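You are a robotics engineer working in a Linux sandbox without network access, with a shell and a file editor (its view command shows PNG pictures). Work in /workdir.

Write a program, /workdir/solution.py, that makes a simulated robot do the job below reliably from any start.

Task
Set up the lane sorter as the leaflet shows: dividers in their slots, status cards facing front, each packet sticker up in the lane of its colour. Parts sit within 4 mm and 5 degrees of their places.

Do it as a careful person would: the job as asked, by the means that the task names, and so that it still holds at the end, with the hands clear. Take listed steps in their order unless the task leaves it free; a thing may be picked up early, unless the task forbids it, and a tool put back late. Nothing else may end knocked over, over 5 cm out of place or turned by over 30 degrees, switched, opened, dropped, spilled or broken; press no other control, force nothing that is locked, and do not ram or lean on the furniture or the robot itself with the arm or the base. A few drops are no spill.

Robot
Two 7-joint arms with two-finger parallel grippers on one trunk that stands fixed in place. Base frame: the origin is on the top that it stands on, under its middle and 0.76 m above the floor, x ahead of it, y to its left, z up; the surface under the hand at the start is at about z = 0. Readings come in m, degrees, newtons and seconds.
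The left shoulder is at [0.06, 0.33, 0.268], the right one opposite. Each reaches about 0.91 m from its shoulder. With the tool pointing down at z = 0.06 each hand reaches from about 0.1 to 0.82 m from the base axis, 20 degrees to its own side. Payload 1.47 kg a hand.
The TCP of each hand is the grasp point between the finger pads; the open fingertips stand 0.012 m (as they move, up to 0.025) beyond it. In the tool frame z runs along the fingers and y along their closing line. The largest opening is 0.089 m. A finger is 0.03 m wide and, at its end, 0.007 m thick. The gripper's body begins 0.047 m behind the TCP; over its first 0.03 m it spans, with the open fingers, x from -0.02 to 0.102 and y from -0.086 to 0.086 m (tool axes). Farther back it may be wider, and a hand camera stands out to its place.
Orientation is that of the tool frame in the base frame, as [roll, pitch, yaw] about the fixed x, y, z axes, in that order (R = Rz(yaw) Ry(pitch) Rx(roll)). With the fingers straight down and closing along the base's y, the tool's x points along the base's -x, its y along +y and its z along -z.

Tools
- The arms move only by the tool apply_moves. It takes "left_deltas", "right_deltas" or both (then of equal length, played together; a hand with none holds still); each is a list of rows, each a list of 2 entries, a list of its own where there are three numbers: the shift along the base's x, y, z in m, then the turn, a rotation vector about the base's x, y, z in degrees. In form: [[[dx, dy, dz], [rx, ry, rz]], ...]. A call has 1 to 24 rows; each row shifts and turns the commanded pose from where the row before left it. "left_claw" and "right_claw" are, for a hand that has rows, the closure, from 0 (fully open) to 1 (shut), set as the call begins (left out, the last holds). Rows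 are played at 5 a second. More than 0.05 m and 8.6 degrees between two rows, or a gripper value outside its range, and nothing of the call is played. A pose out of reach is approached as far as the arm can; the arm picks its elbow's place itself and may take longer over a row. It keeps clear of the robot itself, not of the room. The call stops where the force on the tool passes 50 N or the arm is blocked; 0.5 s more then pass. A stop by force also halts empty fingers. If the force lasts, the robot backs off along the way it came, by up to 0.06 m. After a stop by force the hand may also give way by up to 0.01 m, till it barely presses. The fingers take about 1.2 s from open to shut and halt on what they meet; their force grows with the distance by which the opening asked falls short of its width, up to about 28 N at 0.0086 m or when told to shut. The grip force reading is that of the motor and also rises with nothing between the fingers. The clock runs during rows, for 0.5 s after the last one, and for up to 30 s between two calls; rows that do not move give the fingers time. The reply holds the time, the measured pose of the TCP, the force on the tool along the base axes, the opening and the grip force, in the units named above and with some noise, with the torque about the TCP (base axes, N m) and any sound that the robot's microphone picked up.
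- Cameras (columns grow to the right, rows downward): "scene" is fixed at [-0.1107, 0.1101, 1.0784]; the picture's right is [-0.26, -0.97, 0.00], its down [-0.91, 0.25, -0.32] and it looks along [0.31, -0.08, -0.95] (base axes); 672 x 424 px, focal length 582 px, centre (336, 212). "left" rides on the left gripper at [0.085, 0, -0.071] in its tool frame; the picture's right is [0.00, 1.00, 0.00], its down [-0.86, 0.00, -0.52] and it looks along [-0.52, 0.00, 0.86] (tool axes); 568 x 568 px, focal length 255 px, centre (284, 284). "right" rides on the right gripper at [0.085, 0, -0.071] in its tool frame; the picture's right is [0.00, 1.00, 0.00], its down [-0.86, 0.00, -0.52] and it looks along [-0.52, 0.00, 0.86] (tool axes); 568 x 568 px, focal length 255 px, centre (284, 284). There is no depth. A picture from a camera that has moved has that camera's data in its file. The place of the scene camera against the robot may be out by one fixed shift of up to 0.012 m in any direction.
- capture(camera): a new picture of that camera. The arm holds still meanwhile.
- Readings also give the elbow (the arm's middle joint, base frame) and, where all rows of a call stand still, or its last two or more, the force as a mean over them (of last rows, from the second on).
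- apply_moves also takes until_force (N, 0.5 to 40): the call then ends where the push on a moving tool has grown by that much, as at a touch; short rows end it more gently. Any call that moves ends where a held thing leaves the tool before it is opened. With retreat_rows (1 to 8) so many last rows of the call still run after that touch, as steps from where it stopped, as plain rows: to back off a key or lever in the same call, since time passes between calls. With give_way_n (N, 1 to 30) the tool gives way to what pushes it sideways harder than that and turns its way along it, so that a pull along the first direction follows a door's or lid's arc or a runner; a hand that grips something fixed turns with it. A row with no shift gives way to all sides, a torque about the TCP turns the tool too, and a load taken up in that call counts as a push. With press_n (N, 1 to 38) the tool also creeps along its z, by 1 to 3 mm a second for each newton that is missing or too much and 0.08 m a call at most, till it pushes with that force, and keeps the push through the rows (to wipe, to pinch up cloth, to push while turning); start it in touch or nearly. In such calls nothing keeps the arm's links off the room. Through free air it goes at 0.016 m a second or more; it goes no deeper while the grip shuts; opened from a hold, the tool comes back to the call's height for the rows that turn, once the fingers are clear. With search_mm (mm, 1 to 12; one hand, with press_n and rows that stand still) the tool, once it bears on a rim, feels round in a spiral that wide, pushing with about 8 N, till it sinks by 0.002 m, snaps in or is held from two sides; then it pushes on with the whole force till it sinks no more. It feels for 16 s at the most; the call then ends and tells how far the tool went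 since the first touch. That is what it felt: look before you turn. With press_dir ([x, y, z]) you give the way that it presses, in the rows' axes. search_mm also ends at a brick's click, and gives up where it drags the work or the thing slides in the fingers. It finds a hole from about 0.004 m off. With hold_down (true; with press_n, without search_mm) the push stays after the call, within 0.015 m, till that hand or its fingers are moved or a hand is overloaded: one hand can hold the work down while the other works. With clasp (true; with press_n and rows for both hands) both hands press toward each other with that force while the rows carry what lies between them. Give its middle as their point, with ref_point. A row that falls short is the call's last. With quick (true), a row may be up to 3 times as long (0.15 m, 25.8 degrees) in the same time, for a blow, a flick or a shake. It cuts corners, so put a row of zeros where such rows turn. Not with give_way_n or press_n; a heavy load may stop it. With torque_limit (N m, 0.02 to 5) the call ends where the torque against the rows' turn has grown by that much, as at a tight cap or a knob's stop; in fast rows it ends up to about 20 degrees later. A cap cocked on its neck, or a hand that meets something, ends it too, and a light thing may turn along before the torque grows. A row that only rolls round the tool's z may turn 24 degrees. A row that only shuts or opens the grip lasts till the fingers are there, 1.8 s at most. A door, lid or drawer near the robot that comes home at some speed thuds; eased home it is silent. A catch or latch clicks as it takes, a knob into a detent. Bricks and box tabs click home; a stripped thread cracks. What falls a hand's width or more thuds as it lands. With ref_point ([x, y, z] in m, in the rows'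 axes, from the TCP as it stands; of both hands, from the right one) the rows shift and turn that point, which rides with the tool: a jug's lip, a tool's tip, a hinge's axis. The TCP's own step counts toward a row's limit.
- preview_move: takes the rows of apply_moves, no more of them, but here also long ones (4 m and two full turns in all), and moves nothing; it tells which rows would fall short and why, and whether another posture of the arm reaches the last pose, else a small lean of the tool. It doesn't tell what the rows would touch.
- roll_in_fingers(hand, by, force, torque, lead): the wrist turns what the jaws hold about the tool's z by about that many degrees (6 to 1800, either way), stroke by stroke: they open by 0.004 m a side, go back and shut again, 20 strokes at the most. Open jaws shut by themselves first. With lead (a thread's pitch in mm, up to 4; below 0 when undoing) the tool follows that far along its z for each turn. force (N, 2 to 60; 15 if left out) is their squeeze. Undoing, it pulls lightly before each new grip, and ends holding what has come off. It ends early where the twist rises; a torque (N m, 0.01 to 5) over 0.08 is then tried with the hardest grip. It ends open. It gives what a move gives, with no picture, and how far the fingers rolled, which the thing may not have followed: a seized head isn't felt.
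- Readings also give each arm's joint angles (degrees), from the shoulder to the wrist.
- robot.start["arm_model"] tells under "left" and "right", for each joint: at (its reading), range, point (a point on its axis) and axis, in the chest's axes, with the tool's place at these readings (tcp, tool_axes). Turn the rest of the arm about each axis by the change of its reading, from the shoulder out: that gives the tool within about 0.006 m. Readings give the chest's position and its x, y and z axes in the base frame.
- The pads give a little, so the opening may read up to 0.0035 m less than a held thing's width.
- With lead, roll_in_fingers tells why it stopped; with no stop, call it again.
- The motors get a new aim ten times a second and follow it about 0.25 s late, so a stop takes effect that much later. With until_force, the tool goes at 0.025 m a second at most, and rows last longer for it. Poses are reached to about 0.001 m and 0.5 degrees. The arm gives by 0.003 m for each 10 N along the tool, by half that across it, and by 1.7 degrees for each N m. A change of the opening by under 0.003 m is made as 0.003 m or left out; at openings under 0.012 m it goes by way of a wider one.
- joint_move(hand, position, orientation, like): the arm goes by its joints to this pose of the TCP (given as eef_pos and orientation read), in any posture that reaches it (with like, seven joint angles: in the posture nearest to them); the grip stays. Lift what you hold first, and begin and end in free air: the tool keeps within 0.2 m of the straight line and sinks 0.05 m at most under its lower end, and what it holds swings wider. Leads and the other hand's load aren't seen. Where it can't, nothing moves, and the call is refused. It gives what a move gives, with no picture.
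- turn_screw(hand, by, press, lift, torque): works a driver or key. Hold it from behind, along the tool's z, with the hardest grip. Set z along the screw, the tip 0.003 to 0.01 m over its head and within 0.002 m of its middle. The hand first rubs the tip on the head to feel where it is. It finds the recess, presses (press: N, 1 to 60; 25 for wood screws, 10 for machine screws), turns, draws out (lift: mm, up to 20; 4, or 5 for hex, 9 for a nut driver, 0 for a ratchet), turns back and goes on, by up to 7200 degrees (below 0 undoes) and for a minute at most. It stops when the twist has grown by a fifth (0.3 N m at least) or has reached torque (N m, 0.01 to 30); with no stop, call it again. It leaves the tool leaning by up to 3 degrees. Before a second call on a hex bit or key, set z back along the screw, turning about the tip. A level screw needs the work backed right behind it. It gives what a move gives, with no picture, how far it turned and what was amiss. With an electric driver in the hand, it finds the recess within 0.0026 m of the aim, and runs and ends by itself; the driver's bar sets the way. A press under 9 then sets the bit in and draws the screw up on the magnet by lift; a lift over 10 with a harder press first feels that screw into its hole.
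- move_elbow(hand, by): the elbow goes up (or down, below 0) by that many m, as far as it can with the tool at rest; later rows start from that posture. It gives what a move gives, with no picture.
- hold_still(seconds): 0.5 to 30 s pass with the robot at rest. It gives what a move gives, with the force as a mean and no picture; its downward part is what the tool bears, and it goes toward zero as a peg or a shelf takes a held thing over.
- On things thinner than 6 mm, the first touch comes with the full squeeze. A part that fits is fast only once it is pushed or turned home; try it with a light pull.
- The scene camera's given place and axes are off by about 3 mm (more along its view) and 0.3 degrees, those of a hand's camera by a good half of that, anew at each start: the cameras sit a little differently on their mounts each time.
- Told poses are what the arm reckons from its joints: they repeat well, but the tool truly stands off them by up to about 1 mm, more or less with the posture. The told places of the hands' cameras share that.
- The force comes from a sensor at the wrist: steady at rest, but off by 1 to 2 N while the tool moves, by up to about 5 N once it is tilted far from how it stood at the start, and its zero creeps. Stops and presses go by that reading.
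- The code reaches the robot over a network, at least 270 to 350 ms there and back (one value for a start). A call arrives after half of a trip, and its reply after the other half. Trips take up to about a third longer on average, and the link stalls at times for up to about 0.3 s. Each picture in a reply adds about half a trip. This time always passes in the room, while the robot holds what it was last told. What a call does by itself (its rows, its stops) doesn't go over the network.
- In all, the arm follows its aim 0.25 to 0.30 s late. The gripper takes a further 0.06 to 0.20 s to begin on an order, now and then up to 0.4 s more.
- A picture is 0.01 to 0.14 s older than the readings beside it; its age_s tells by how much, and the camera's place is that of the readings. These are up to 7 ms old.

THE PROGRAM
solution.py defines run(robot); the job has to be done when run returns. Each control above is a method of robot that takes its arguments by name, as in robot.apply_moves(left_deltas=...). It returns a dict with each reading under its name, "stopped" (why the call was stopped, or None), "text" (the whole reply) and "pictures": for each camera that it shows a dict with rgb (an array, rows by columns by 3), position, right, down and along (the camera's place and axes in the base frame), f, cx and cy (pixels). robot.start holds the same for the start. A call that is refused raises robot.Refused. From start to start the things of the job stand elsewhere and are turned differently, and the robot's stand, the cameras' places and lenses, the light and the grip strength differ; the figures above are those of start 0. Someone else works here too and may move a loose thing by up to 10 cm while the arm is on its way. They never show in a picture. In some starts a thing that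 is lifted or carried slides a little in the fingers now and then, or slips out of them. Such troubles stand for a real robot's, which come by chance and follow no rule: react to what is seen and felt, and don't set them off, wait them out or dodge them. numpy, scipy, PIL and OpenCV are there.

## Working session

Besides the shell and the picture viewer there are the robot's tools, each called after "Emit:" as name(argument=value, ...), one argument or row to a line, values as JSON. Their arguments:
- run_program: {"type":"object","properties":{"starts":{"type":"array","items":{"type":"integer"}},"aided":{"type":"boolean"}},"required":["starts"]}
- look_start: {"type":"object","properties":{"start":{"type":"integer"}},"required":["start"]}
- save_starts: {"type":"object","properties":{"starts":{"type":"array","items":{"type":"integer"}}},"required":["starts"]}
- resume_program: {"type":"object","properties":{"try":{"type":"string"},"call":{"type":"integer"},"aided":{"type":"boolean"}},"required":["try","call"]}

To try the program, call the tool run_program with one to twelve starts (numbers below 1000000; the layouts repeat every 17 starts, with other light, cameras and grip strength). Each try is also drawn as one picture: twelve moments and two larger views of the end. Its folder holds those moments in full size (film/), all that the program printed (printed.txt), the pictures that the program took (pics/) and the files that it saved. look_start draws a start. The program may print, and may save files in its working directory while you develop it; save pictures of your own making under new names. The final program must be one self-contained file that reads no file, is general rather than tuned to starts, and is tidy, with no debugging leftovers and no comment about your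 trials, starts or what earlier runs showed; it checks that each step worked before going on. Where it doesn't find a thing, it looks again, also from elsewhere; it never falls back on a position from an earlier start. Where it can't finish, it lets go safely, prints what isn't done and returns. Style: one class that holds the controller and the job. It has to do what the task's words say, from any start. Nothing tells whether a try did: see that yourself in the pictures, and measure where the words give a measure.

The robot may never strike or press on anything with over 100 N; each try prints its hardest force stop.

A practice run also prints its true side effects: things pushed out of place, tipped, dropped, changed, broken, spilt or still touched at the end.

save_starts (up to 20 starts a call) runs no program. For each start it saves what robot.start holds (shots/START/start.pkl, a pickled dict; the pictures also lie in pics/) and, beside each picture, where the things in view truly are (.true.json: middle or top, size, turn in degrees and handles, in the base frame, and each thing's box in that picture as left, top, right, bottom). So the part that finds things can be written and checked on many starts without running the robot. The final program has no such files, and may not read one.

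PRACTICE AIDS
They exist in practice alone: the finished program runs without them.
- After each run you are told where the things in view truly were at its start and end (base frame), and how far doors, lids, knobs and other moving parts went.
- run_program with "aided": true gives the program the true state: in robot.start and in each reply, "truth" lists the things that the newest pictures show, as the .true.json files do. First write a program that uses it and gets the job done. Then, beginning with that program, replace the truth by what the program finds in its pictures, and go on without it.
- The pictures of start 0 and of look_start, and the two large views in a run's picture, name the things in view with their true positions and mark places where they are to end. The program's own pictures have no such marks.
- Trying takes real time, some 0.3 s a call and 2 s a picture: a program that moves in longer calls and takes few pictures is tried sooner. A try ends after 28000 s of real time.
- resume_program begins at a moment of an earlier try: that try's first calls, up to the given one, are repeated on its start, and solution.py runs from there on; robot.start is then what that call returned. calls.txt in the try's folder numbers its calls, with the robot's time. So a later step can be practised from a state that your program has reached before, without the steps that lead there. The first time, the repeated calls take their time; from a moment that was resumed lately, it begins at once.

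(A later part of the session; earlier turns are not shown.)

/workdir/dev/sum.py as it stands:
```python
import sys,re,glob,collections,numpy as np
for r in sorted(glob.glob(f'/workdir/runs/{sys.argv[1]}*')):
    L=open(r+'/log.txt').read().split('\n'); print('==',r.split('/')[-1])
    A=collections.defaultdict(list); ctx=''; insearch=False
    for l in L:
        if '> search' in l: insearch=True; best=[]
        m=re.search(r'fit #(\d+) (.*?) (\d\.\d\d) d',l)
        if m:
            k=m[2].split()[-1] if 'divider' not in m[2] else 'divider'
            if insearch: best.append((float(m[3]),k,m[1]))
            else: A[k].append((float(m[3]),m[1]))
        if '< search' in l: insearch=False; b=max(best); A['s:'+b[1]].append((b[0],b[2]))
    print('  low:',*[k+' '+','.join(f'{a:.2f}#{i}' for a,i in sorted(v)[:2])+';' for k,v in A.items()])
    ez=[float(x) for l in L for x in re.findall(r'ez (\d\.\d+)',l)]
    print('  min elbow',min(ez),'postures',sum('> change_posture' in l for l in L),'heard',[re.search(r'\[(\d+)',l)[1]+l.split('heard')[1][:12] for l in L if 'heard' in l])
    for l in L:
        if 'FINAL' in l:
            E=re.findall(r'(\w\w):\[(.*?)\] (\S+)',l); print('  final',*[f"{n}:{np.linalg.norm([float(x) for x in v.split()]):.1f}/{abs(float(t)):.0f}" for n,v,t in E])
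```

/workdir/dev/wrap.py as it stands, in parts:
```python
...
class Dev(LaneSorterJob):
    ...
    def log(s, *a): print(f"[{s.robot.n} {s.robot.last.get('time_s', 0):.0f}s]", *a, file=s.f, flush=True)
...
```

Emit:
run_program(
  starts=[155,153,154,157,158,159,160,161,164,165,169,172],
  aided=true,
)

```text
start 155: the program ran to its end; ended at 665 s after 473 calls; force stops 0; side effects: none; picture: runs/055_start155/film.png
truly, at the start (base frame, m): lane sorter base middle [0.278, -0.149, 0.053], turned -83.0 degrees; short lane divider middle [0.273, 0.308, 0.042], turned -91.0 degrees; short lane divider middle [0.273, 0.263, 0.042], turned -91.0 degrees; short lane divider middle [0.272, 0.218, 0.042], turned -91.0 degrees; yellow status card middle [0.246, 0.145, 0.039], turned -91.0 degrees; blue status card middle [0.346, 0.144, 0.039], turned -91.0 degrees; green status card middle [0.196, 0.146, 0.039], turned -91.0 degrees; red status card middle [0.296, 0.144, 0.039], turned -91.0 degrees; yellow-stickered packet middle [0.457, -0.522, 0.024], turned -87.0 degrees; blue-stickered packet middle [0.297, -0.444, 0.02], turned -87.0 degrees; green-stickered packet middle [0.301, -0.53, 0.022], turned -87.0 degrees; red-stickered packet middle [0.452, -0.436, 0.027], turned -87.0 degrees; lane sorter leaflet middle [0.526, -0.122, 0.133], turned -95.0 degrees; divider rack middle [0.272, 0.213, 0.014], turned -91.0 degrees; packet tray middle [0.377, -0.483, 0.007], turned -87.0 degrees; status card middle [0.602, 0.278, 0.033], turned -91.0 degrees
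truly, at the end (base frame, m): lane sorter base middle [0.278, -0.149, 0.053], turned -83.0 degrees; short lane divider middle [0.265, -0.055, 0.047], turned -83.0 degrees; short lane divider middle [0.277, -0.149, 0.047], turned -83.0 degrees; short lane divider middle [0.289, -0.243, 0.047], turned -83.0 degrees; yellow status card middle [0.343, 0.003, 0.105], turned -83.0 degrees; blue status card middle [0.355, -0.09, 0.105], turned -83.0 degrees; green status card middle [0.368, -0.185, 0.105], turned -83.0 degrees; red status card middle [0.379, -0.28, 0.105], turned -83.0 degrees; yellow-stickered packet middle [0.258, -0.007, 0.034], turned -83.0 degrees; blue-stickered packet middle [0.27, -0.102, 0.03], turned -83.0 degrees; green-stickered packet middle [0.283, -0.196, 0.032], turned -83.0 degrees; red-stickered packet middle [0.295, -0.29, 0.037], turned -82.0 degrees; status card middle [0.388, -0.685, 0.033], turned -90.0 degrees; status card middle [0.188, -0.685, 0.033], turned -90.0 degrees; divider rack middle [0.272, 0.213, 0.014], turned -91.0 degrees; in-progress sign stand middle [0.249, -0.685, 0.026], turned -90.0 degrees
Lanes from left to right: yellow, blue, green, red
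The divider 3: it slipped out of the fingers.
The lane sorter is set up.

start 153: the program ran to its end; ended at 964 s after 670 calls; force stops 0; side effects: none; picture: runs/055_start153/film.png
truly, at the start (base frame, m): lane sorter base middle [0.199, -0.021, 0.053], turned -92.0 degrees; short lane divider middle [0.301, 0.411, 0.042], turned -90.0 degrees; short lane divider middle [0.3, 0.366, 0.042], turned -90.0 degrees; short lane divider middle [0.3, 0.321, 0.042], turned -90.0 degrees; yellow status card middle [0.275, 0.248, 0.039], turned -90.0 degrees; blue status card middle [0.375, 0.247, 0.039], turned -90.0 degrees; green status card middle [0.225, 0.248, 0.039], turned -90.0 degrees; red status card middle [0.325, 0.247, 0.039], turned -90.0 degrees; yellow-stickered packet middle [0.404, -0.418, 0.024], turned -83.0 degrees; blue-stickered packet middle [0.238, -0.353, 0.02], turned -83.0 degrees; green-stickered packet middle [0.249, -0.438, 0.022], turned -83.0 degrees; red-stickered packet middle [0.393, -0.333, 0.027], turned -83.0 degrees; lane sorter leaflet middle [0.504, -0.038, 0.133], turned -92.0 degrees; divider rack middle [0.3, 0.316, 0.014], turned -90.0 degrees; status card middle [0.602, 0.378, 0.033], turned -91.0 degrees; packet tray middle [0.321, -0.385, 0.007], turned -83.0 degrees
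truly, at the end (base frame, m): lane sorter base middle [0.199, -0.021, 0.053], turned -92.0 degrees; short lane divider middle [0.201, 0.073, 0.047], turned -92.0 degrees; short lane divider middle [0.198, -0.021, 0.047], turned 88.0 degrees; short lane divider middle [0.195, -0.117, 0.047], turned -92.0 degrees; yellow status card middle [0.288, 0.118, 0.105], turned -92.0 degrees; blue status card middle [0.284, 0.024, 0.105], turned -92.0 degrees; green status card middle [0.282, -0.071, 0.105], turned -92.0 degrees; red status card middle [0.279, -0.166, 0.105], turned -92.0 degrees; yellow-stickered packet middle [0.202, 0.122, 0.034], turned -92.0 degrees; blue-stickered packet middle [0.199, 0.026, 0.03], turned -92.0 degrees; green-stickered packet middle [0.197, -0.069, 0.032], turned -92.0 degrees; red-stickered packet middle [0.193, -0.164, 0.037], turned -92.0 degrees; status card middle [0.388, -0.585, 0.033], turned -90.0 degrees; status card middle [0.188, -0.585, 0.033], turned -90.0 degrees; left end divider middle [0.445, 0.494, 0.045], turned -91.0 degrees; tall carton middle [0.317, 0.745, 0.143], turned -97.0 degrees
Lanes from left to right: yellow, blue, green, red
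The divider 2: it slipped out of the fingers.
The red card: it slipped out of the fingers.
The green packet: it slipped out of the fingers.
The blue packet did not come to rest in its seat; lifting it again.
The blue packet does not sit right yet.
The lane sorter is set up.

start 154: the program ran to its end; ended at 645 s after 469 calls; force stops 0; side effects: none; picture: runs/055_start154/film.png
truly, at the start (base frame, m): lane sorter base middle [0.241, -0.033, 0.053], turned -101.0 degrees; short lane divider middle [0.257, 0.411, 0.042], turned -89.0 degrees; short lane divider middle [0.258, 0.366, 0.042], turned -89.0 degrees; short lane divider middle [0.258, 0.321, 0.042], turned -89.0 degrees; yellow status card middle [0.234, 0.248, 0.039], turned -89.0 degrees; blue status card middle [0.334, 0.249, 0.039], turned -89.0 degrees; green status card middle [0.184, 0.248, 0.039], turned -89.0 degrees; red status card middle [0.284, 0.249, 0.039], turned -89.0 degrees; yellow-stickered packet middle [0.403, -0.432, 0.024], turned -91.0 degrees; blue-stickered packet middle [0.249, -0.342, 0.02], turned -91.0 degrees; green-stickered packet middle [0.247, -0.428, 0.022], turned -91.0 degrees; red-stickered packet middle [0.405, -0.346, 0.027], turned -91.0 degrees; lane sorter leaflet middle [0.513, -0.041, 0.133], turned -93.0 degrees; divider rack middle [0.258, 0.316, 0.014], turned -89.0 degrees; status card middle [0.602, 0.378, 0.033], turned -91.0 degrees; left end divider middle [0.445, 0.494, 0.045], turned -91.0 degrees
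truly, at the end (base frame, m): lane sorter base middle [0.241, -0.033, 0.053], turned -101.0 degrees; short lane divider middle [0.258, 0.06, 0.047], turned -101.0 degrees; short lane divider middle [0.24, -0.033, 0.047], turned -101.0 degrees; short lane divider middle [0.221, -0.126, 0.047], turned -101.0 degrees; yellow status card middle [0.351, 0.09, 0.105], turned -101.0 degrees; blue status card middle [0.333, -0.003, 0.105], turned -101.0 degrees; green status card middle [0.314, -0.096, 0.105], turned -101.0 degrees; red status card middle [0.296, -0.189, 0.105], turned -101.0 degrees; yellow-stickered packet middle [0.266, 0.107, 0.034], turned -101.0 degrees; blue-stickered packet middle [0.248, 0.014, 0.03], turned -101.0 degrees; green-stickered packet middle [0.231, -0.08, 0.032], turned -101.0 degrees; red-stickered packet middle [0.211, -0.173, 0.037], turned -101.0 degrees; status card middle [0.388, -0.585, 0.033], turned -90.0 degrees; status card middle [0.188, -0.585, 0.033], turned -90.0 degrees; in-progress sign stand middle [0.249, -0.585, 0.026], turned -90.0 degrees; packet tray middle [0.326, -0.387, 0.007], turned -91.0 degrees
Lanes from left to right: yellow, blue, green, red
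The lane sorter is set up.

start 157: the program ran to its end; ended at 631 s after 450 calls; force stops 0; side effects: none; picture: runs/055_start157/film.png
truly, at the start (base frame, m): lane sorter base middle [0.259, -0.1, 0.053], turned -81.0 degrees; short lane divider middle [0.381, 0.358, 0.042], turned -91.0 degrees; short lane divider middle [0.38, 0.313, 0.042], turned -91.0 degrees; short lane divider middle [0.38, 0.268, 0.042], turned -91.0 degrees; yellow status card middle [0.353, 0.196, 0.039], turned -91.0 degrees; blue status card middle [0.453, 0.194, 0.039], turned -91.0 degrees; green status card middle [0.303, 0.196, 0.039], turned -91.0 degrees; red status card middle [0.403, 0.195, 0.039], turned -91.0 degrees; yellow-stickered packet middle [0.484, -0.472, 0.024], turned -90.0 degrees; blue-stickered packet middle [0.329, -0.385, 0.02], turned -90.0 degrees; green-stickered packet middle [0.328, -0.471, 0.022], turned -90.0 degrees; red-stickered packet middle [0.485, -0.386, 0.027], turned -90.0 degrees; lane sorter leaflet middle [0.571, -0.093, 0.133], turned -92.0 degrees; divider rack middle [0.38, 0.263, 0.014], turned -91.0 degrees; packet tray middle [0.407, -0.428, 0.007], turned -90.0 degrees
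truly, at the end (base frame, m): lane sorter base middle [0.259, -0.1, 0.053], turned -81.0 degrees; short lane divider middle [0.244, -0.006, 0.047], turned -81.0 degrees; short lane divider middle [0.257, -0.1, 0.047], turned -81.0 degrees; short lane divider middle [0.271, -0.194, 0.047], turned -81.0 degrees; yellow status card middle [0.32, 0.053, 0.105], turned -81.0 degrees; blue status card middle [0.334, -0.04, 0.105], turned -82.0 degrees; green status card middle [0.348, -0.134, 0.105], turned -82.0 degrees; red status card middle [0.363, -0.228, 0.105], turned -81.0 degrees; yellow-stickered packet middle [0.236, 0.041, 0.034], turned -81.0 degrees; blue-stickered packet middle [0.249, -0.053, 0.03], turned -82.0 degrees; green-stickered packet middle [0.263, -0.147, 0.032], turned -81.0 degrees; red-stickered packet middle [0.277, -0.241, 0.037], turned -82.0 degrees; status card middle [0.238, -0.635, 0.033], turned -90.0 degrees; in-progress sign stand middle [0.299, -0.635, 0.026], turned -90.0 degrees; status card middle [0.438, -0.635, 0.033], turned -90.0 degrees; divider rack middle [0.379, 0.263, 0.014], turned -91.0 degrees
Lanes from left to right: yellow, blue, green, red
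The lane sorter is set up.

start 158: the program ran to its end; ended at 609 s after 442 calls; force stops 0; side effects: none; picture: runs/055_start158/film.png
truly, at the start (base frame, m): lane sorter base middle [0.359, 0.014, 0.053], turned -98.0 degrees; short lane divider middle [0.34, 0.455, 0.042], turned -90.0 degrees; short lane divider middle [0.34, 0.41, 0.042], turned -90.0 degrees; short lane divider middle [0.34, 0.365, 0.042], turned -90.0 degrees; yellow status card middle [0.315, 0.292, 0.039], turned -90.0 degrees; blue status card middle [0.415, 0.292, 0.039], turned -90.0 degrees; green status card middle [0.265, 0.292, 0.039], turned -90.0 degrees; red status card middle [0.365, 0.292, 0.039], turned -90.0 degrees; yellow-stickered packet middle [0.465, -0.353, 0.024], turned -90.0 degrees; blue-stickered packet middle [0.309, -0.268, 0.02], turned -90.0 degrees; green-stickered packet middle [0.309, -0.354, 0.022], turned -90.0 degrees; red-stickered packet middle [0.465, -0.267, 0.027], turned -90.0 degrees; tall carton middle [0.367, 0.795, 0.143], turned -97.0 degrees; lane sorter leaflet middle [0.598, 0.031, 0.133], turned -90.0 degrees; divider rack middle [0.34, 0.36, 0.014], turned -90.0 degrees; left end divider middle [0.495, 0.544, 0.045], turned -91.0 degrees
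truly, at the end (base frame, m): lane sorter base middle [0.359, 0.014, 0.053], turned -98.0 degrees; short lane divider middle [0.37, 0.108, 0.047], turned -98.0 degrees; short lane divider middle [0.357, 0.014, 0.047], turned -98.0 degrees; short lane divider middle [0.344, -0.08, 0.047], turned -98.0 degrees; yellow status card middle [0.461, 0.143, 0.105], turned -98.0 degrees; blue status card middle [0.449, 0.049, 0.105], turned -98.0 degrees; green status card middle [0.436, -0.044, 0.105], turned -98.0 degrees; red status card middle [0.423, -0.138, 0.105], turned -98.0 degrees; yellow-stickered packet middle [0.377, 0.155, 0.034], turned -98.0 degrees; blue-stickered packet middle [0.365, 0.062, 0.03], turned -98.0 degrees; green-stickered packet middle [0.351, -0.033, 0.032], turned -98.0 degrees; red-stickered packet middle [0.339, -0.127, 0.037], turned -98.0 degrees; status card middle [0.238, -0.535, 0.033], turned -90.0 degrees; in-progress sign stand middle [0.299, -0.535, 0.026], turned -90.0 degrees; status card middle [0.438, -0.535, 0.033], turned -90.0 degrees; divider rack middle [0.341, 0.36, 0.014], turned -90.0 degrees
Lanes from left to right: yellow, blue, green, red
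The lane sorter is set up.

start 159: the program ran to its end; ended at 1218 s after 736 calls; force stops 0; side effects: none; picture: runs/055_start159/film.png
truly, at the start (base frame, m): lane sorter base middle [0.209, -0.049, 0.053], turned -85.0 degrees; short lane divider middle [0.29, 0.405, 0.042], turned -90.0 degrees; short lane divider middle [0.29, 0.36, 0.042], turned -90.0 degrees; short lane divider middle [0.29, 0.315, 0.042], turned -90.0 degrees; yellow status card middle [0.265, 0.242, 0.039], turned -90.0 degrees; blue status card middle [0.365, 0.242, 0.039], turned -90.0 degrees; green status card middle [0.215, 0.242, 0.039], turned -90.0 degrees; red status card middle [0.315, 0.242, 0.039], turned -90.0 degrees; yellow-stickered packet middle [0.408, -0.428, 0.024], turned -88.0 degrees; blue-stickered packet middle [0.249, -0.349, 0.02], turned -88.0 degrees; green-stickered packet middle [0.252, -0.435, 0.022], turned -88.0 degrees; red-stickered packet middle [0.405, -0.342, 0.027], turned -88.0 degrees; lane sorter leaflet middle [0.522, -0.031, 0.133], turned -89.0 degrees; status card middle [0.602, 0.378, 0.033], turned -91.0 degrees; divider rack middle [0.29, 0.31, 0.014], turned -90.0 degrees; left end divider middle [0.445, 0.494, 0.045], turned -91.0 degrees
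truly, at the end (base frame, m): lane sorter base middle [0.209, -0.049, 0.053], turned -85.0 degrees; short lane divider middle [0.2, 0.045, 0.047], turned -85.0 degrees; short lane divider middle [0.207, -0.05, 0.047], turned -85.0 degrees; short lane divider middle [0.216, -0.144, 0.047], turned -85.0 degrees; yellow status card middle [0.281, 0.1, 0.105], turned -85.0 degrees; blue status card middle [0.35, -0.044, 0.001], turned -89.0 degrees; green status card middle [0.214, 0.242, 0.039], turned -90.0 degrees; red status card middle [0.314, 0.242, 0.039], turned -90.0 degrees; yellow-stickered packet middle [0.408, -0.428, 0.024], turned -88.0 degrees; blue-stickered packet middle [0.249, -0.349, 0.02], turned -88.0 degrees; green-stickered packet middle [0.252, -0.435, 0.022], turned -88.0 degrees; red-stickered packet middle [0.405, -0.342, 0.027], turned -88.0 degrees; status card middle [0.388, -0.585, 0.033], turned -90.0 degrees; status card middle [0.188, -0.585, 0.033], turned -90.0 degrees; divider rack middle [0.289, 0.31, 0.014], turned -90.0 degrees; in-progress sign stand middle [0.249, -0.585, 0.026], turned -90.0 degrees
Lanes from left to right: yellow, blue, green, red
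The blue card: it slipped out of the fingers.
The blue card: it cannot be taken by its faces.
The blue card: it cannot be taken by its faces.
solution.py:1669: UserWarning: Gimbal lock detected. Setting third angle to zero since it is not possible to uniquely determine all angles.
  s.log('  ' * s.depth, f'fallen #{views[0].index} {sc:.2f}', s.carry(np.linalg.inv(s.base.local) @ P, np.zeros(3)) * 1000, s.angles(np.linalg.inv(s.base.local) @ P), s.terr(part, T).rsplit(' ', 1)[0]); part.parent, part.local = k
The blue card: it cannot be taken by its faces.
The blue card: it cannot be taken by its faces.
The blue card: it cannot be taken by its faces.
The blue card: it cannot be taken by its faces.
The blue card: it cannot be taken by its faces.
The blue card: it cannot be taken by its faces.
The blue card: it cannot be taken by its faces.
The blue card: it cannot be taken by its faces.
The blue card: it cannot be taken by its faces.
Stopped: the blue card will not go to its seat.
Not done: blue card, green card, red card, red packet, yellow packet, green packet, blue packet

start 160: the program ran to its end; ended at 642 s after 447 calls; force stops 0; side effects: none; picture: runs/055_start160/film.png
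truly, at the start (base frame, m): lane sorter base middle [0.364, -0.039, 0.053], turned -95.0 degrees; short lane divider middle [0.34, 0.405, 0.042], turned -90.0 degrees; short lane divider middle [0.34, 0.36, 0.042], turned -90.0 degrees; short lane divider middle [0.34, 0.315, 0.042], turned -90.0 degrees; yellow status card middle [0.315, 0.242, 0.039], turned -90.0 degrees; blue status card middle [0.415, 0.242, 0.039], turned -90.0 degrees; green status card middle [0.265, 0.242, 0.039], turned -90.0 degrees; red status card middle [0.365, 0.242, 0.039], turned -90.0 degrees; yellow-stickered packet middle [0.428, -0.418, 0.024], turned -81.0 degrees; blue-stickered packet middle [0.261, -0.357, 0.02], turned -81.0 degrees; green-stickered packet middle [0.274, -0.442, 0.022], turned -81.0 degrees; red-stickered packet middle [0.416, -0.333, 0.027], turned -81.0 degrees; lane sorter leaflet middle [0.581, -0.03, 0.133], turned -90.0 degrees; divider rack middle [0.34, 0.31, 0.014], turned -90.0 degrees; packet tray middle [0.345, -0.388, 0.007], turned -81.0 degrees; status card middle [0.652, 0.379, 0.033], turned -91.0 degrees
truly, at the end (base frame, m): lane sorter base middle [0.364, -0.039, 0.053], turned -95.0 degrees; short lane divider middle [0.37, 0.056, 0.047], turned -95.0 degrees; short lane divider middle [0.363, -0.038, 0.047], turned -94.0 degrees; short lane divider middle [0.356, -0.133, 0.047], turned -95.0 degrees; yellow status card middle [0.459, 0.096, 0.105], turned -94.0 degrees; blue status card middle [0.451, 0.002, 0.105], turned -94.0 degrees; green status card middle [0.444, -0.092, 0.105], turned -95.0 degrees; red status card middle [0.436, -0.187, 0.105], turned -95.0 degrees; yellow-stickered packet middle [0.373, 0.104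, 0.034], turned -95.0 degrees; blue-stickered packet middle [0.367, 0.009, 0.03], turned -94.0 degrees; green-stickered packet middle [0.358, -0.086, 0.032], turned -95.0 degrees; red-stickered packet middle [0.352, -0.18, 0.037], turned -95.0 degrees; status card middle [0.238, -0.585, 0.033], turned -90.0 degrees; in-progress sign stand middle [0.299, -0.585, 0.026], turned -90.0 degrees; status card middle [0.438, -0.585, 0.033], turned -90.0 degrees; divider rack middle [0.343, 0.31, 0.014], turned -89.0 degrees
Lanes from left to right: yellow, blue, green, red
The lane sorter is set up.

start 161: the program ran to its end; ended at 610 s after 454 calls; force stops 0; side effects: none; picture: runs/055_start161/film.png
truly, at the start (base frame, m): lane sorter base middle [0.265, 0.018, 0.053], turned -136.0 degrees; short lane divider middle [0.34, 0.463, 0.042], turned -90.0 degrees; short lane divider middle [0.34, 0.418, 0.042], turned -90.0 degrees; short lane divider middle [0.34, 0.373, 0.042], turned -90.0 degrees; yellow status card middle [0.316, 0.299, 0.039], turned -90.0 degrees; blue status card middle [0.416, 0.3, 0.039], turned -90.0 degrees; green status card middle [0.266, 0.299, 0.039], turned -90.0 degrees; red status card middle [0.366, 0.3, 0.039], turned -90.0 degrees; yellow-stickered packet middle [0.411, -0.383, 0.024], turned -89.0 degrees; blue-stickered packet middle [0.254, -0.299, 0.02], turned -89.0 degrees; green-stickered packet middle [0.255, -0.385, 0.022], turned -89.0 degrees; red-stickered packet middle [0.41, -0.297, 0.027], turned -89.0 degrees; divider rack middle [0.34, 0.368, 0.014], turned -90.0 degrees; lane sorter leaflet middle [0.593, 0.002, 0.133], turned -91.0 degrees; left end divider middle [0.495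, 0.544, 0.045], turned -91.0 degrees; status card middle [0.652, 0.429, 0.033], turned -91.0 degrees
truly, at the end (base frame, m): lane sorter base middle [0.265, 0.018, 0.053], turned -136.0 degrees; short lane divider middle [0.333, 0.085, 0.047], turned -136.0 degrees; short lane divider middle [0.264, 0.019, 0.047], turned -136.0 degrees; short lane divider middle [0.196, -0.047, 0.047], turned -136.0 degrees; yellow status card middle [0.426, 0.056, 0.105], turned -136.0 degrees; blue status card middle [0.358, -0.009, 0.105], turned -136.0 degrees; green status card middle [0.289, -0.075, 0.105], turned -136.0 degrees; red status card middle [0.22, -0.141, 0.105], turned -136.0 degrees; yellow-stickered packet middle [0.366, 0.117, 0.034], turned -136.0 degrees; blue-stickered packet middle [0.298, 0.052, 0.03], turned -136.0 degrees; green-stickered packet middle [0.229, -0.013, 0.032], turned -136.0 degrees; red-stickered packet middle [0.16, -0.079, 0.037], turned -136.0 degrees; status card middle [0.238, -0.535, 0.033], turned -90.0 degrees; in-progress sign stand middle [0.299, -0.535, 0.026], turned -90.0 degrees; status card middle [0.438, -0.535, 0.033], turned -90.0 degrees; packet tray middle [0.332, -0.341, 0.007], turned -89.0 degrees
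Lanes from left to right: yellow, blue, green, red
The lane sorter is set up.

start 164: the program ran to its end; ended at 645 s after 464 calls; force stops 0; side effects: none; picture: runs/055_start164/film.png
truly, at the start (base frame, m): lane sorter base middle [0.232, -0.04, 0.053], turned -63.0 degrees; short lane divider middle [0.29, 0.405, 0.042], turned -90.0 degrees; short lane divider middle [0.29, 0.36, 0.042], turned -90.0 degrees; short lane divider middle [0.29, 0.315, 0.042], turned -90.0 degrees; yellow status card middle [0.265, 0.242, 0.039], turned -90.0 degrees; blue status card middle [0.365, 0.242, 0.039], turned -90.0 degrees; green status card middle [0.215, 0.242, 0.039], turned -90.0 degrees; red status card middle [0.315, 0.242, 0.039], turned -90.0 degrees; yellow-stickered packet middle [0.39, -0.432, 0.024], turned -94.0 degrees; blue-stickered packet middle [0.241, -0.335, 0.02], turned -94.0 degrees; green-stickered packet middle [0.235, -0.42, 0.022], turned -94.0 degrees; red-stickered packet middle [0.397, -0.346, 0.027], turned -94.0 degrees; lane sorter leaflet middle [0.531, -0.023, 0.133], turned -88.0 degrees; divider rack middle [0.29, 0.31, 0.014], turned -90.0 degrees; status card middle [0.602, 0.378, 0.033], turned -91.0 degrees; packet tray middle [0.316, -0.383, 0.007], turned -94.0 degrees
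truly, at the end (base frame, m): lane sorter base middle [0.232, -0.04, 0.053], turned -63.0 degrees; short lane divider middle [0.188, 0.044, 0.047], turned -63.0 degrees; short lane divider middle [0.23, -0.04, 0.047], turned -63.0 degrees; short lane divider middle [0.274, -0.125, 0.047], turned -63.0 degrees; yellow status card middle [0.242, 0.126, 0.105], turned -63.0 degrees; blue status card middle [0.285, 0.04, 0.105], turned -63.0 degrees; green status card middle [0.329, -0.044, 0.105], turned -63.0 degrees; red status card middle [0.372, -0.128, 0.105], turned -63.0 degrees; yellow-stickered packet middle [0.167, 0.086, 0.034], turned -63.0 degrees; blue-stickered packet middle [0.209, 0.002, 0.03], turned -63.0 degrees; green-stickered packet middle [0.252, -0.083, 0.032], turned -63.0 degrees; red-stickered packet middle [0.296, -0.167, 0.037], turned -63.0 degrees; status card middle [0.388, -0.585, 0.033], turned -90.0 degrees; status card middle [0.188, -0.585, 0.033], turned -90.0 degrees; divider rack middle [0.291, 0.31, 0.014], turned -90.0 degrees; left end divider middle [0.445, 0.494, 0.045], turned -91.0 degrees
Lanes from left to right: yellow, blue, green, red
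The green card did not come to rest in its seat; lifting it again.
The lane sorter is set up.

start 165: the program ran to its end; ended at 607 s after 448 calls; force stops 0; side effects: none; picture: runs/055_start165/film.png
truly, at the start (base frame, m): lane sorter base middle [0.276, -0.091, 0.053], turned -98.0 degrees; short lane divider middle [0.34, 0.355, 0.042], turned -90.0 degrees; short lane divider middle [0.34, 0.31, 0.042], turned -90.0 degrees; short lane divider middle [0.34, 0.265, 0.042], turned -90.0 degrees; yellow status card middle [0.315, 0.192, 0.039], turned -90.0 degrees; blue status card middle [0.415, 0.192, 0.039], turned -90.0 degrees; green status card middle [0.265, 0.192, 0.039], turned -90.0 degrees; red status card middle [0.365, 0.192, 0.039], turned -90.0 degrees; yellow-stickered packet middle [0.41, -0.483, 0.024], turned -97.0 degrees; blue-stickered packet middle [0.266, -0.378, 0.02], turned -97.0 degrees; green-stickered packet middle [0.255, -0.463, 0.022], turned -97.0 degrees; red-stickered packet middle [0.421, -0.398, 0.027], turned -97.0 degrees; lane sorter leaflet middle [0.58, -0.069, 0.133], turned -92.0 degrees; packet tray middle [0.338, -0.43, 0.007], turned -97.0 degrees; divider rack middle [0.34, 0.26, 0.014], turned -90.0 degrees
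truly, at the end (base frame, m): lane sorter base middle [0.276, -0.091, 0.053], turned -98.0 degrees; short lane divider middle [0.289, 0.003, 0.047], turned -98.0 degrees; short lane divider middle [0.276, -0.091, 0.047], turned -98.0 degrees; short lane divider middle [0.261, -0.185, 0.047], turned -98.0 degrees; yellow status card middle [0.38, 0.037, 0.105], turned -98.0 degrees; blue status card middle [0.367, -0.056, 0.105], turned -98.0 degrees; green status card middle [0.353, -0.151, 0.105], turned -99.0 degrees; red status card middle [0.339, -0.244, 0.105], turned -98.0 degrees; yellow-stickered packet middle [0.296, 0.05, 0.034], turned -98.0 degrees; blue-stickered packet middle [0.282, -0.043, 0.03], turned -98.0 degrees; green-stickered packet middle [0.268, -0.138, 0.032], turned -98.0 degrees; red-stickered packet middle [0.255, -0.232, 0.037], turned -98.0 degrees; status card middle [0.238, -0.635, 0.033], turned -90.0 degrees; in-progress sign stand middle [0.299, -0.635, 0.026], turned -90.0 degrees; status card middle [0.438, -0.635, 0.033], turned -90.0 degrees; divider rack middle [0.34, 0.26, 0.014], turned -90.0 degrees
Lanes from left to right: yellow, blue, green, red
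The lane sorter is set up.

start 169: the program ran to its end; ended at 644 s after 480 calls; force stops 0; side effects: none; picture: runs/055_start169/film.png
truly, at the start (base frame, m): lane sorter base middle [0.223, 0.013, 0.053], turned -67.0 degrees; short lane divider middle [0.34, 0.455, 0.042], turned -90.0 degrees; short lane divider middle [0.34, 0.41, 0.042], turned -90.0 degrees; short lane divider middle [0.34, 0.365, 0.042], turned -90.0 degrees; yellow status card middle [0.315, 0.292, 0.039], turned -90.0 degrees; blue status card middle [0.415, 0.292, 0.039], turned -90.0 degrees; green status card middle [0.265, 0.292, 0.039], turned -90.0 degrees; red status card middle [0.365, 0.292, 0.039], turned -90.0 degrees; yellow-stickered packet middle [0.465, -0.386, 0.024], turned -92.0 degrees; blue-stickered packet middle [0.313, -0.294, 0.02], turned -92.0 degrees; green-stickered packet middle [0.309, -0.38, 0.022], turned -92.0 degrees; red-stickered packet middle [0.468, -0.3, 0.027], turned -92.0 degrees; lane sorter leaflet middle [0.576, 0.007, 0.133], turned -83.0 degrees; divider rack middle [0.34, 0.36, 0.014], turned -90.0 degrees; packet tray middle [0.389, -0.34, 0.007], turned -92.0 degrees; left end divider middle [0.495, 0.544, 0.045], turned -91.0 degrees
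truly, at the end (base frame, m): lane sorter base middle [0.223, 0.013, 0.053], turned -67.0 degrees; short lane divider middle [0.185, 0.1, 0.047], turned -67.0 degrees; short lane divider middle [0.223, 0.013, 0.047], turned -67.0 degrees; short lane divider middle [0.26, -0.074, 0.047], turned -67.0 degrees; yellow status card middle [0.245, 0.177, 0.105], turned -67.0 degrees; blue status card middle [0.281, 0.09, 0.105], turned -67.0 degrees; green status card middle [0.319, 0.003, 0.105], turned -67.0 degrees; red status card middle [0.356, -0.084, 0.105], turned -67.0 degrees; yellow-stickered packet middle [0.166, 0.144, 0.034], turned -67.0 degrees; blue-stickered packet middle [0.204, 0.057, 0.03], turned -67.0 degrees; green-stickered packet middle [0.24, -0.029, 0.032], turned -67.0 degrees; red-stickered packet middle [0.277, -0.117, 0.037], turned -67.0 degrees; status card middle [0.238, -0.535, 0.033], turned -90.0 degrees; in-progress sign stand middle [0.299, -0.535, 0.026], turned -90.0 degrees; status card middle [0.438, -0.535, 0.033], turned -90.0 degrees; divider rack middle [0.339, 0.36, 0.014], turned -90.0 degrees
Lanes from left to right: yellow, blue, green, red
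The divider 2: it slipped out of the fingers.
The lane sorter is set up.

start 172: the program ran to its end; ended at 663 s after 448 calls; force stops 0; side effects: none; picture: runs/055_start172/film.png
truly, at the start (base frame, m): lane sorter base middle [0.278, -0.149, 0.053], turned -83.0 degrees; short lane divider middle [0.273, 0.308, 0.042], turned -91.0 degrees; short lane divider middle [0.273, 0.263, 0.042], turned -91.0 degrees; short lane divider middle [0.272, 0.218, 0.042], turned -91.0 degrees; yellow status card middle [0.246, 0.145, 0.039], turned -91.0 degrees; blue status card middle [0.346, 0.144, 0.039], turned -91.0 degrees; green status card middle [0.196, 0.146, 0.039], turned -91.0 degrees; red status card middle [0.296, 0.144, 0.039], turned -91.0 degrees; yellow-stickered packet middle [0.457, -0.522, 0.024], turned -87.0 degrees; blue-stickered packet middle [0.297, -0.444, 0.02], turned -87.0 degrees; green-stickered packet middle [0.301, -0.53, 0.022], turned -87.0 degrees; red-stickered packet middle [0.452, -0.436, 0.027], turned -87.0 degrees; lane sorter leaflet middle [0.526, -0.122, 0.133], turned -95.0 degrees; status card middle [0.602, 0.278, 0.033], turned -91.0 degrees; divider rack middle [0.272, 0.213, 0.014], turned -91.0 degrees; pending sign stand middle [0.663, 0.277, 0.026], turned -91.0 degrees
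truly, at the end (base frame, m): lane sorter base middle [0.278, -0.149, 0.053], turned -83.0 degrees; short lane divider middle [0.264, -0.055, 0.047], turned -83.0 degrees; short lane divider middle [0.277, -0.149, 0.047], turned -83.0 degrees; short lane divider middle [0.289, -0.243, 0.047], turned -83.0 degrees; yellow status card middle [0.344, 0.004, 0.105], turned -83.0 degrees; blue status card middle [0.355, -0.091, 0.105], turned -83.0 degrees; green status card middle [0.367, -0.186, 0.105], turned -83.0 degrees; red status card middle [0.379, -0.279, 0.105], turned -83.0 degrees; yellow-stickered packet middle [0.259, -0.007, 0.034], turned -83.0 degrees; blue-stickered packet middle [0.27, -0.1, 0.03], turned -83.0 degrees; green-stickered packet middle [0.282, -0.194, 0.032], turned -83.0 degrees; red-stickered packet middle [0.295, -0.289, 0.037], turned -83.0 degrees; status card middle [0.388, -0.685, 0.033], turned -90.0 degrees; status card middle [0.188, -0.685, 0.033], turned -90.0 degrees; in-progress sign stand middle [0.249, -0.685, 0.026], turned -90.0 degrees; divider rack middle [0.271, 0.213, 0.014], turned -91.0 degrees
Lanes from left to right: yellow, blue, green, red
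The lane sorter is set up.
```

```bash
cd /workdir; python dev/sum.py 055 | grep -E "==|final"; ls runs | tr '\n' ' ' | cut -c1-3000; echo; grep -l -i -E "buckl|spoil" -r runs/*/*.txt | head; ls runs/055_start159; ls dev; ls *.md dev/*.md 2>/dev/null
```

```text
== 055_start153
  final d1:1.2/0 d2:0.0/180 d3:1.0/0 yc:0.5/0 bc:0.7/0 gc:0.8/0 rc:1.1/0 rp:0.8/0 yp:1.3/0 gp:0.9/0 bp:0.8/0
== 055_start154
  final d1:0.9/0 d2:0.2/0 d3:0.5/0 yc:0.9/0 bc:0.8/0 gc:0.5/0 rc:0.2/0 rp:1.9/0 yp:1.4/0 gp:0.5/0 bp:1.1/0
== 055_start155
  final d1:0.6/0 d2:0.1/0 d3:0.4/0 yc:1.1/0 bc:1.7/0 gc:1.2/0 rc:0.4/0 rp:1.0/1 yp:1.8/0 gp:0.3/0 bp:1.2/0
== 055_start157
  final d1:1.9/0 d2:1.0/0 d3:0.9/0 yc:0.9/0 bc:0.5/1 gc:1.4/1 rc:1.3/0 rp:3.4/1 yp:0.8/0 gp:2.5/0 bp:1.6/1
== 055_start158
  final d1:0.8/0 d2:1.0/0 d3:1.3/0 yc:1.1/0 bc:0.4/0 gc:0.9/0 rc:1.0/0 rp:1.0/0 yp:1.0/0 gp:0.4/0 bp:1.0/0
== 055_start159
  final d1:0.4/0 d2:1.4/0 d3:0.6/0 yc:0.8/0 bc:130.6/4 gc:347.6/5 rc:430.8/5 rp:238.7/3 yp:562.6/3 gp:341.1/3 bp:350.3/3
== 055_start160
  final d1:1.4/0 d2:0.9/1 d3:1.3/0 yc:1.1/1 bc:1.3/1 gc:1.7/0 rc:1.4/0 rp:1.7/0 yp:2.7/0 gp:0.9/0 bp:0.6/1
== 055_start161
  final d1:0.3/0 d2:0.4/0 d3:0.5/0 yc:0.6/0 bc:0.6/0 gc:0.4/0 rc:0.9/0 rp:2.3/0 yp:1.3/0 gp:1.7/0 bp:0.5/0
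== 055_start164
  final d1:0.3/0 d2:1.2/0 d3:0.2/0 yc:0.9/0 bc:0.6/0 gc:0.6/0 rc:0.9/0 rp:0.8/0 yp:1.0/0 gp:0.7/0 bp:0.6/0
== 055_start165
  final d1:0.8/0 d2:1.0/0 d3:0.8/0 yc:1.8/0 bc:1.2/0 gc:1.3/1 rc:0.4/0 rp:0.6/0 yp:1.3/0 gp:0.4/0 bp:1.0/0
== 055_start169
  final d1:1.2/0 d2:1.0/0 d3:0.1/0 yc:0.3/0 bc:0.9/0 gc:0.9/0 rc:1.3/0 rp:1.8/0 yp:0.8/0 gp:2.2/0 bp:0.8/0
== 055_start172
  final d1:0.6/0 d2:0.1/0 d3:1.4/0 yc:1.3/0 bc:0.9/0 gc:0.2/0 rc:1.3/0 rp:1.8/0 yp:1.1/0 gp:2.4/0 bp:2.3/0
002_start1 003_start0 004_start0 005_start0 006_start0 007_start13 007_start2 007_start3 007_start7 007_start8 007_start9 008_start13 009_start0 010_start0 010_start13 010_start2 010_start8 011_start5 012_start17 012_start19 012_start26 012_start30 013_start20 013_start23 013_start34 013_start43 013_start47 014_start18 014_start21 014_start28 014_start29 014_start31 014_start60 015_start22 015_start24 015_start25 015_start32 015_start33 015_start35 015_start38 015_start46 016_start48 016_start52 016_start55 017_start41 017_start62 017_start63 017_start64 017_start65 017_start69 017_start72 017_start77 018_start0 018_start1 018_start2 018_start3 018_start5 018_start7 018_start8 018_start9 019_start2 019_start7 020_start2 020_start3 020_start7 021_start0 021_start1 021_start4 021_start5 021_start8 021_start9 022_start4 023_start5 024_start8 025_start9 026_start8 027_start41 027_start62 027_start63 027_start64 027_start65 027_start69 027_start72 027_start77 028_start62 029_start62 030_start62 031_start62 032_start62 033_start62 034_start63 035_start63 036_start64 037_start62 038_start62 039_start62 040_start62 041_start62 042_start11 042_start14 043_start11 043_start12 043_start14 043_start6 044_start100 044_start101 044_start102 044_start103 044_start104 044_start105 044_start106 044_start107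 044_start108 044_start109 044_start110 044_start111 045_start112 047_start112 048_start44 049_start44 050_start44 051_start44 052_start112 052_start27 052_start44 053_start27 053_start61 054_start112 054_start129 054_start146 054_start155 054_start156 054_start162 054_start163 054_start166 054_start167 054_start168 054_start27 054_start44 055_start153 055_start154 055_start155 055_start157 055_start158 055_start159 055_start160 055_start161 055_start164 055_start165 055_start169 055_start172 

calls.txt
film
film.png
log.txt
pics
printed.txt
shots.pkl
solution.py
aided1.py
ba.pkl
ba_base.py
ba_views.pkl
build.sh
chk.py
core.py
core_v1.py
core_v10.py
core_v2.py
core_v3.py
core_v4.py
core_v5.py
core_v6.py
core_v7.py
core_v8.py
core_v9.py
dl.sh
drop1.py
drop2.py
drop3.py
drop4.py
ed.py
exp10.py
exp11.py
explib.py
fal2.py
fal3.py
fal4.py
fal5.py
fall.py
geo.py
hold.py
l2.sh
leaf.py
lg.sh
lk.py
mk.sh
mk3.sh
mk4.sh
mk5.sh
mont.py
moves.py
mt.py
off.py
picview.py
prn.py
rel.py
res.py
rp.py
rs.sh
show.py
slips.py
sum.py
t1.py
t2.py
t3.py
t4.py
t5.py
t6.py
t62.py
t7.py
t8.py
tri.py
virt.py
wrap.py
```

```bash
cd /workdir; grep -H -E "slipped" runs/*/printed.txt | sed 's/runs\///; s/\/printed.txt:The//; s/: it slipped out of the fingers.//' | awk '{k=($2=="divider")?"divider":$3; c[k]++} END{for(k in c) print k,c[k]}'; grep -H -E "card: it slipped" runs/*/printed.txt | cut -c1-60; ls -d runs/* | wc -l
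```

```text
 1
divider 67
card 21
packet 32
runs/014_start31/printed.txt:The blue card: it slipped out o
runs/015_start35/printed.txt:The yellow card: it slipped out
runs/017_start62/printed.txt:The red card: it slipped out of
runs/037_start62/printed.txt:The yellow card: it slipped out
runs/037_start62/printed.txt:The blue card: it slipped out o
runs/038_start62/printed.txt:The yellow card: it slipped out
runs/038_start62/printed.txt:The yellow card: it slipped out
runs/038_start62/printed.txt:The blue card: it slipped out o
runs/038_start62/printed.txt:The green card: it slipped out 
runs/038_start62/printed.txt:The red card: it slipped out of
runs/039_start62/printed.txt:The yellow card: it slipped out
runs/039_start62/printed.txt:The blue card: it slipped out o
runs/040_start62/printed.txt:The yellow card: it slipped out
runs/040_start62/printed.txt:The blue card: it slipped out o
runs/044_start101/printed.txt:The blue card: it slipped out 
runs/044_start102/printed.txt:The red card: it slipped out o
runs/044_start105/printed.txt:The red card: it slipped out o
runs/052_start112/printed.txt:The red card: it slipped out o
runs/054_start168/printed.txt:The blue card: it slipped out 
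runs/055_start153/printed.txt:The red card: it slipped out o
runs/055_start159/printed.txt:The blue card: it slipped out 
151
```

```bash
cd /workdir; for r in 037 038 039 040 041; do echo "== $r"; cat runs/${r}_start62/printed.txt | cut -c1-120 | head -20; grep -n "edge to edge\|rolls = " runs/${r}_start62/solution.py; done; grep -l "edge to edge" runs/*/solution.py dev/*.py | head -5; for r in 014_start31 015_start35 017_start62 044_start101 044_start102 044_start105 052_start112 054_start168 055_start153 055_start159; do echo "$r: $(grep -B1 -m3 '! p.* it slipped' runs/$r/log.txt | grep ' go ' | cut -c1-100 | tr '\n' '|')"; done
```

```text
== 037
Lanes from left to right: yellow, blue, green, red
The yellow card: it slipped out of the fingers.
The blue card: it slipped out of the fingers.
The blue card: it does not stand ready for the left hand.
The blue card does not sit right yet.
The blue card: it does not stand ready for the left hand.
The blue card: it needed more room.
Stopped the blue card will not go to its seat
The green card: it is not to be found.
The green card: it is not to be found.
The green card: it is not to be found.
The green card: it is not to be found.
The green card: it is not to be found.
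Stopped the green card will not go to its seat
The red card: it is not to be found.
The red card: it is not to be found.
The red card: it is not to be found.
The red card: it is not to be found.
The red card: it is not to be found.
Stopped the red card will not go to its seat
91:            rolls = range(0, 360, 90 if abs(part.width - part.height) < 0.005 else 180)
== 038
Lanes from left to right: yellow, blue, green, red
The yellow card: it slipped out of the fingers.
The yellow card: it slipped out of the fingers.
The yellow card: it needed more room.
The yellow card: the grip missed.
solution.py:1533: UserWarning: Gimbal lock detected. Setting third angle to zero since it is not possible to uniquely de
  s.log('  ' * s.depth, f'fallen #{views[0].index} {sc:.2f}', s.carry(np.linalg.inv(s.base.local) @ P, np.zeros(3)) * 10
The yellow card: the grip missed.
Stopped the yellow card will not go to its seat
The blue card: it slipped out of the fingers.
The blue card: it needed more room.
The blue card: it needed more room.
The blue card: the grip missed.
The blue card: it is not to be found.
Stopped the blue card will not go to its seat
The green card: it slipped out of the fingers.
The green card: there is no room to get at it.
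The green card: it needed more room.
The green card: the grip missed.
The green card: the grip missed.
93:            rolls = range(0, 360, 90 if abs(part.width - part.height) < 0.005 else 180)
== 039
Lanes from left to right: yellow, blue, green, red
The yellow card: it slipped out of the fingers.
The yellow card: the left arm met something on its way.
The yellow card: the left arm met something on its way.
Stopped the yellow card will not go to its seat
The blue card: it slipped out of the fingers.
The blue card: the left arm met something on its way.
The blue card: it is not to be found.
Stopped the blue card will not go to its seat
93:            rolls = range(0, 360, 90 if abs(part.width - part.height) < 0.005 else 180)
== 040
Lanes from left to right: yellow, blue, green, red
The yellow card: it slipped out of the fingers.
solution.py:1534: UserWarning: Gimbal lock detected. Setting third angle to zero since it is not possible to uniquely de
  s.log('  ' * s.depth, f'fallen #{views[0].index} {sc:.2f}', s.carry(np.linalg.inv(s.base.local) @ P, np.zeros(3)) * 10
The yellow card: the grip missed.
The yellow card: the grip missed.
Stopped the yellow card will not go to its seat
The blue card: it slipped out of the fingers.
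The blue card: the grip missed.
The blue card: the grip missed.
Stopped the blue card will not go to its seat
93:            rolls = range(0, 360, 90 if abs(part.width - part.height) < 0.005 else 180)
== 041
[0.5052, 0.3002, 0.0211] 0.0735
up [505.2 301.1  29.9] 73.5 [0.4 0.  0.3] 0.0
open [505.2 301.   29.8] 65.5 [ 0.6 -0.2  0.2] 0.2
press [505.3 301.   20.4] 65.5 [-0.2 -0.2  1.6] 0.6
close [507.5 300.3  23.2] 56.0 [ 0.  -0.7  2.7] 0.4
lift [507.2 300.6  28. ] 55.7 [0.2 0.2 0.4] 0.1
[([0.48, 0.302, 0.001], 90)]
up [507.1 300.8  36.4] 55.7 [ 0.3 -0.1  0.5] 0.0
open [507.  300.8  36. ] 65.5 [-0.1  0.2  0.1] 0.0
press [508.9 302.3  20.5] 66.3 [-0.6  1.1  6.9] 2.6
close [509.8 300.4  23.7] 55.7 [-0.1 -0.3  3.7] 0.5
lift [509.3 300.4  28.4] 55.7 [0.5 0.1 0.6] 0.1
[([0.483, 0.297, 0.001], 90)]
up [509.5 300.6  36. ] 55.7 [-0.1  0.1  0.5] 0.0
open [509.6 300.8  36. ] 65.5 [0.  0.1 0.5] 0.1
press [510.7 300.8  20.8] 63.3 [-4.  -1.1 13. ] 3.7
close [514.4 300.8  24.1] 52.8 [-0.4 -0.3  5.5] 0.9
lift [513.8 301.   28.1] 56.0 [ 0.2 -0.1  0.1] 0.2
[([0.486, 0.298, 0.001], 90)]
hold [513.7 301.1  28. ] 48.1 [0.4 0.  0.4] 0.0
runs/042_start11/solution.py
runs/042_start14/solution.py
runs/043_start11/solution.py
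runs/043_start12/solution.py
runs/043_start14/solution.py
014_start31: [210 289s]      go l [365. 240. 107. 269.   0.   0.] off [-0.1 -0.1  0.4] gap 0.0 F [ 0.  -0.1  0.1]|
015_start35: [168 226s]      go l [234. 246. 107.  92.   0.   0.] off [ 0.   0.4 -0.4] gap 0.0 F [-0.4  0.3 -0.5]|
017_start62: [277 368s]      go l [314. 244. 107.  89.   0.   0.] off [-0.1 -0.1  0.4] gap 0.0 F [0.3 0.  0.2] q |
044_start101: [205 276s]      go l [415. 292. 107.  90.   0.  -0.] off [-0.3  0.4 -0.5] gap 0.0 F [0.  0.6 0. ] q |
044_start102: [287 387s]      go l [325. 248. 107.  89.  15.  -0.] off [0.  0.3 0.7] gap 0.0 F [-0.1  0.  -0.3] q |
044_start105: [267 384s]      go l [367. 340. 106. 270.   0.   0.] off [0.3 0.  0.4] gap 0.0 F [-0.1 -0.7  0.6] q |
052_start112: [368 522s]      go l [377.  42. 107.  88.   0.   0.] off [ 0.1 -0.4 -0.3] gap 0.0 F [ 0.2 -0.3 -0.5]|
054_start168: [103 145s]      go l [323. 460. 220. 181.  -0.  -0.] off [ 0.2 -0.8  0. ] gap 0.0 F [-0.7 -0.3 -0.3]|[237 308s]      go l [399. 344. 106.  90.   0.   0.] off [-0.8 -1.   0.4] gap 0.0 F [-0.8  0.  -0.9]|
055_start153: [103 145s]      go l [260. -22. 220. 178.   0.   0.] off [ 0.  -0.3  0.9] gap 0.0 F [-0.4  0.3  0.2]|[350 483s]      go l [326. 248. 107.  90.  15.  -0.] off [ 0.5 -0.4 -0.6] gap 0.0 F [-1.   0.1 -0.3]|[497 706s]      go r [260. -68. 220.  -2.   0.   0.] off [  0.3 -73.2   0.4] gap 46.7 F [-0.6 -0.1  |
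055_start159: [212 282s]      go l [257. -17. 220.  95.   0.   0.] off [ 42.8 103.1  -0.3] gap 0.0 F [ 0.2 -0.3  0|
```

```bash
cd /workdir; cat > /tmp/st2.py <<'EOF'
import glob,re,numpy as np,collections,sys
np.set_printoptions(precision=1,suppress=True,linewidth=200)
D=collections.defaultdict(list)
Yp={'d1':-95,'d2':0,'d3':95}; Yp.update({c+k:y for c,y in zip('ybgr',(142.5,47.5,-47.5,-142.5)) for k in 'cp'})
for r in sorted(sum([glob.glob(f'runs/{p}*') for p in sys.argv[1:]],[])):
    l=[l for l in open(r+'/log.txt') if 'FINAL' in l]
    if not l: continue
    E={n:np.array([float(x) for x in v.split()]) for n,v,t in re.findall(r'(\w\w):\[(.*?)\] (\S+)',l[0])}
    if max(np.linalg.norm(e) for e in E.values())>10: continue
    cs=[n for n in E if n[1]=='c']
    k,b=np.polyfit([Yp[n] for n in cs],[E[n][0] for n in cs],1)
    for n,e in E.items(): D[n].append(np.r_[e,e[0]-k*Yp[n]])
for n,v in D.items():
    v=np.array(v); print(n,len(v),'mean',v.mean(0),'sd',v.std(0),'min',v.min(0),'max',v.max(0))
EOF
python /tmp/st2.py 044 054 055
```

```text
d1 34 mean [-0.  -0.1  0.   0. ] sd [0.8 0.4 0.  0.7] min [-1.4 -0.8 -0.  -1.4] max [ 1.9  1.1 -0.   1.7]
d2 34 mean [ 0.  -0.1  0.   0. ] sd [0.7 0.4 0.  0.7] min [-1.4 -0.9 -0.  -1.4] max [ 1.1  0.8 -0.   1.1]
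d3 34 mean [-0.   0.3  0.  -0.1] sd [1.  0.4 0.  0.7] min [-2.7 -0.5 -0.  -2. ] max [ 1.4  1.  -0.   1.3]
yc 34 mean [-0.  -0.1  0.  -0.1] sd [1.  0.8 0.  0.5] min [-2.6 -1.6 -0.  -1.4] max [ 2.2  1.3 -0.   0.9]
bc 34 mean [ 0.  -0.3  0.  -0. ] sd [0.7 0.6 0.  0.6] min [-1.3 -2.  -0.  -1.2] max [ 1.6  0.9 -0.   1.1]
gc 34 mean [-0.2 -0.3  0.  -0.2] sd [0.6 0.7 0.  0.6] min [-1.2 -1.7 -0.  -1.1] max [ 1.4  1.4 -0.   1.1]
rc 34 mean [-0.2 -0.4  0.  -0.1] sd [0.7 0.8 0.  0.5] min [-1.7 -1.9 -0.  -1. ] max [ 1.3  1.7 -0.   1. ]
rp 34 mean [ 0.3 -0.1  0.6  0.5] sd [1.2 0.6 0.  1. ] min [-2.  -1.7  0.6 -2. ] max [3.3 1.  0.6 2.5]
yp 34 mean [ 0.5 -0.1  0.6  0.4] sd [1.1 0.6 0.  0.7] min [-1.4 -1.7  0.5 -1. ] max [3.2 1.1 0.6 2.2]
gp 34 mean [ 0.5 -0.2  0.1  0.5] sd [0.8 0.8 0.  0.9] min [-1.1 -2.3  0.  -1.1] max [2.4 0.9 0.1 2.1]
bp 34 mean [ 0.5 -0.2  0.1  0.5] sd [0.7 0.7 0.  0.7] min [-1.1 -2.1  0.1 -0.8] max [1.8 1.2 0.1 2. ]
```

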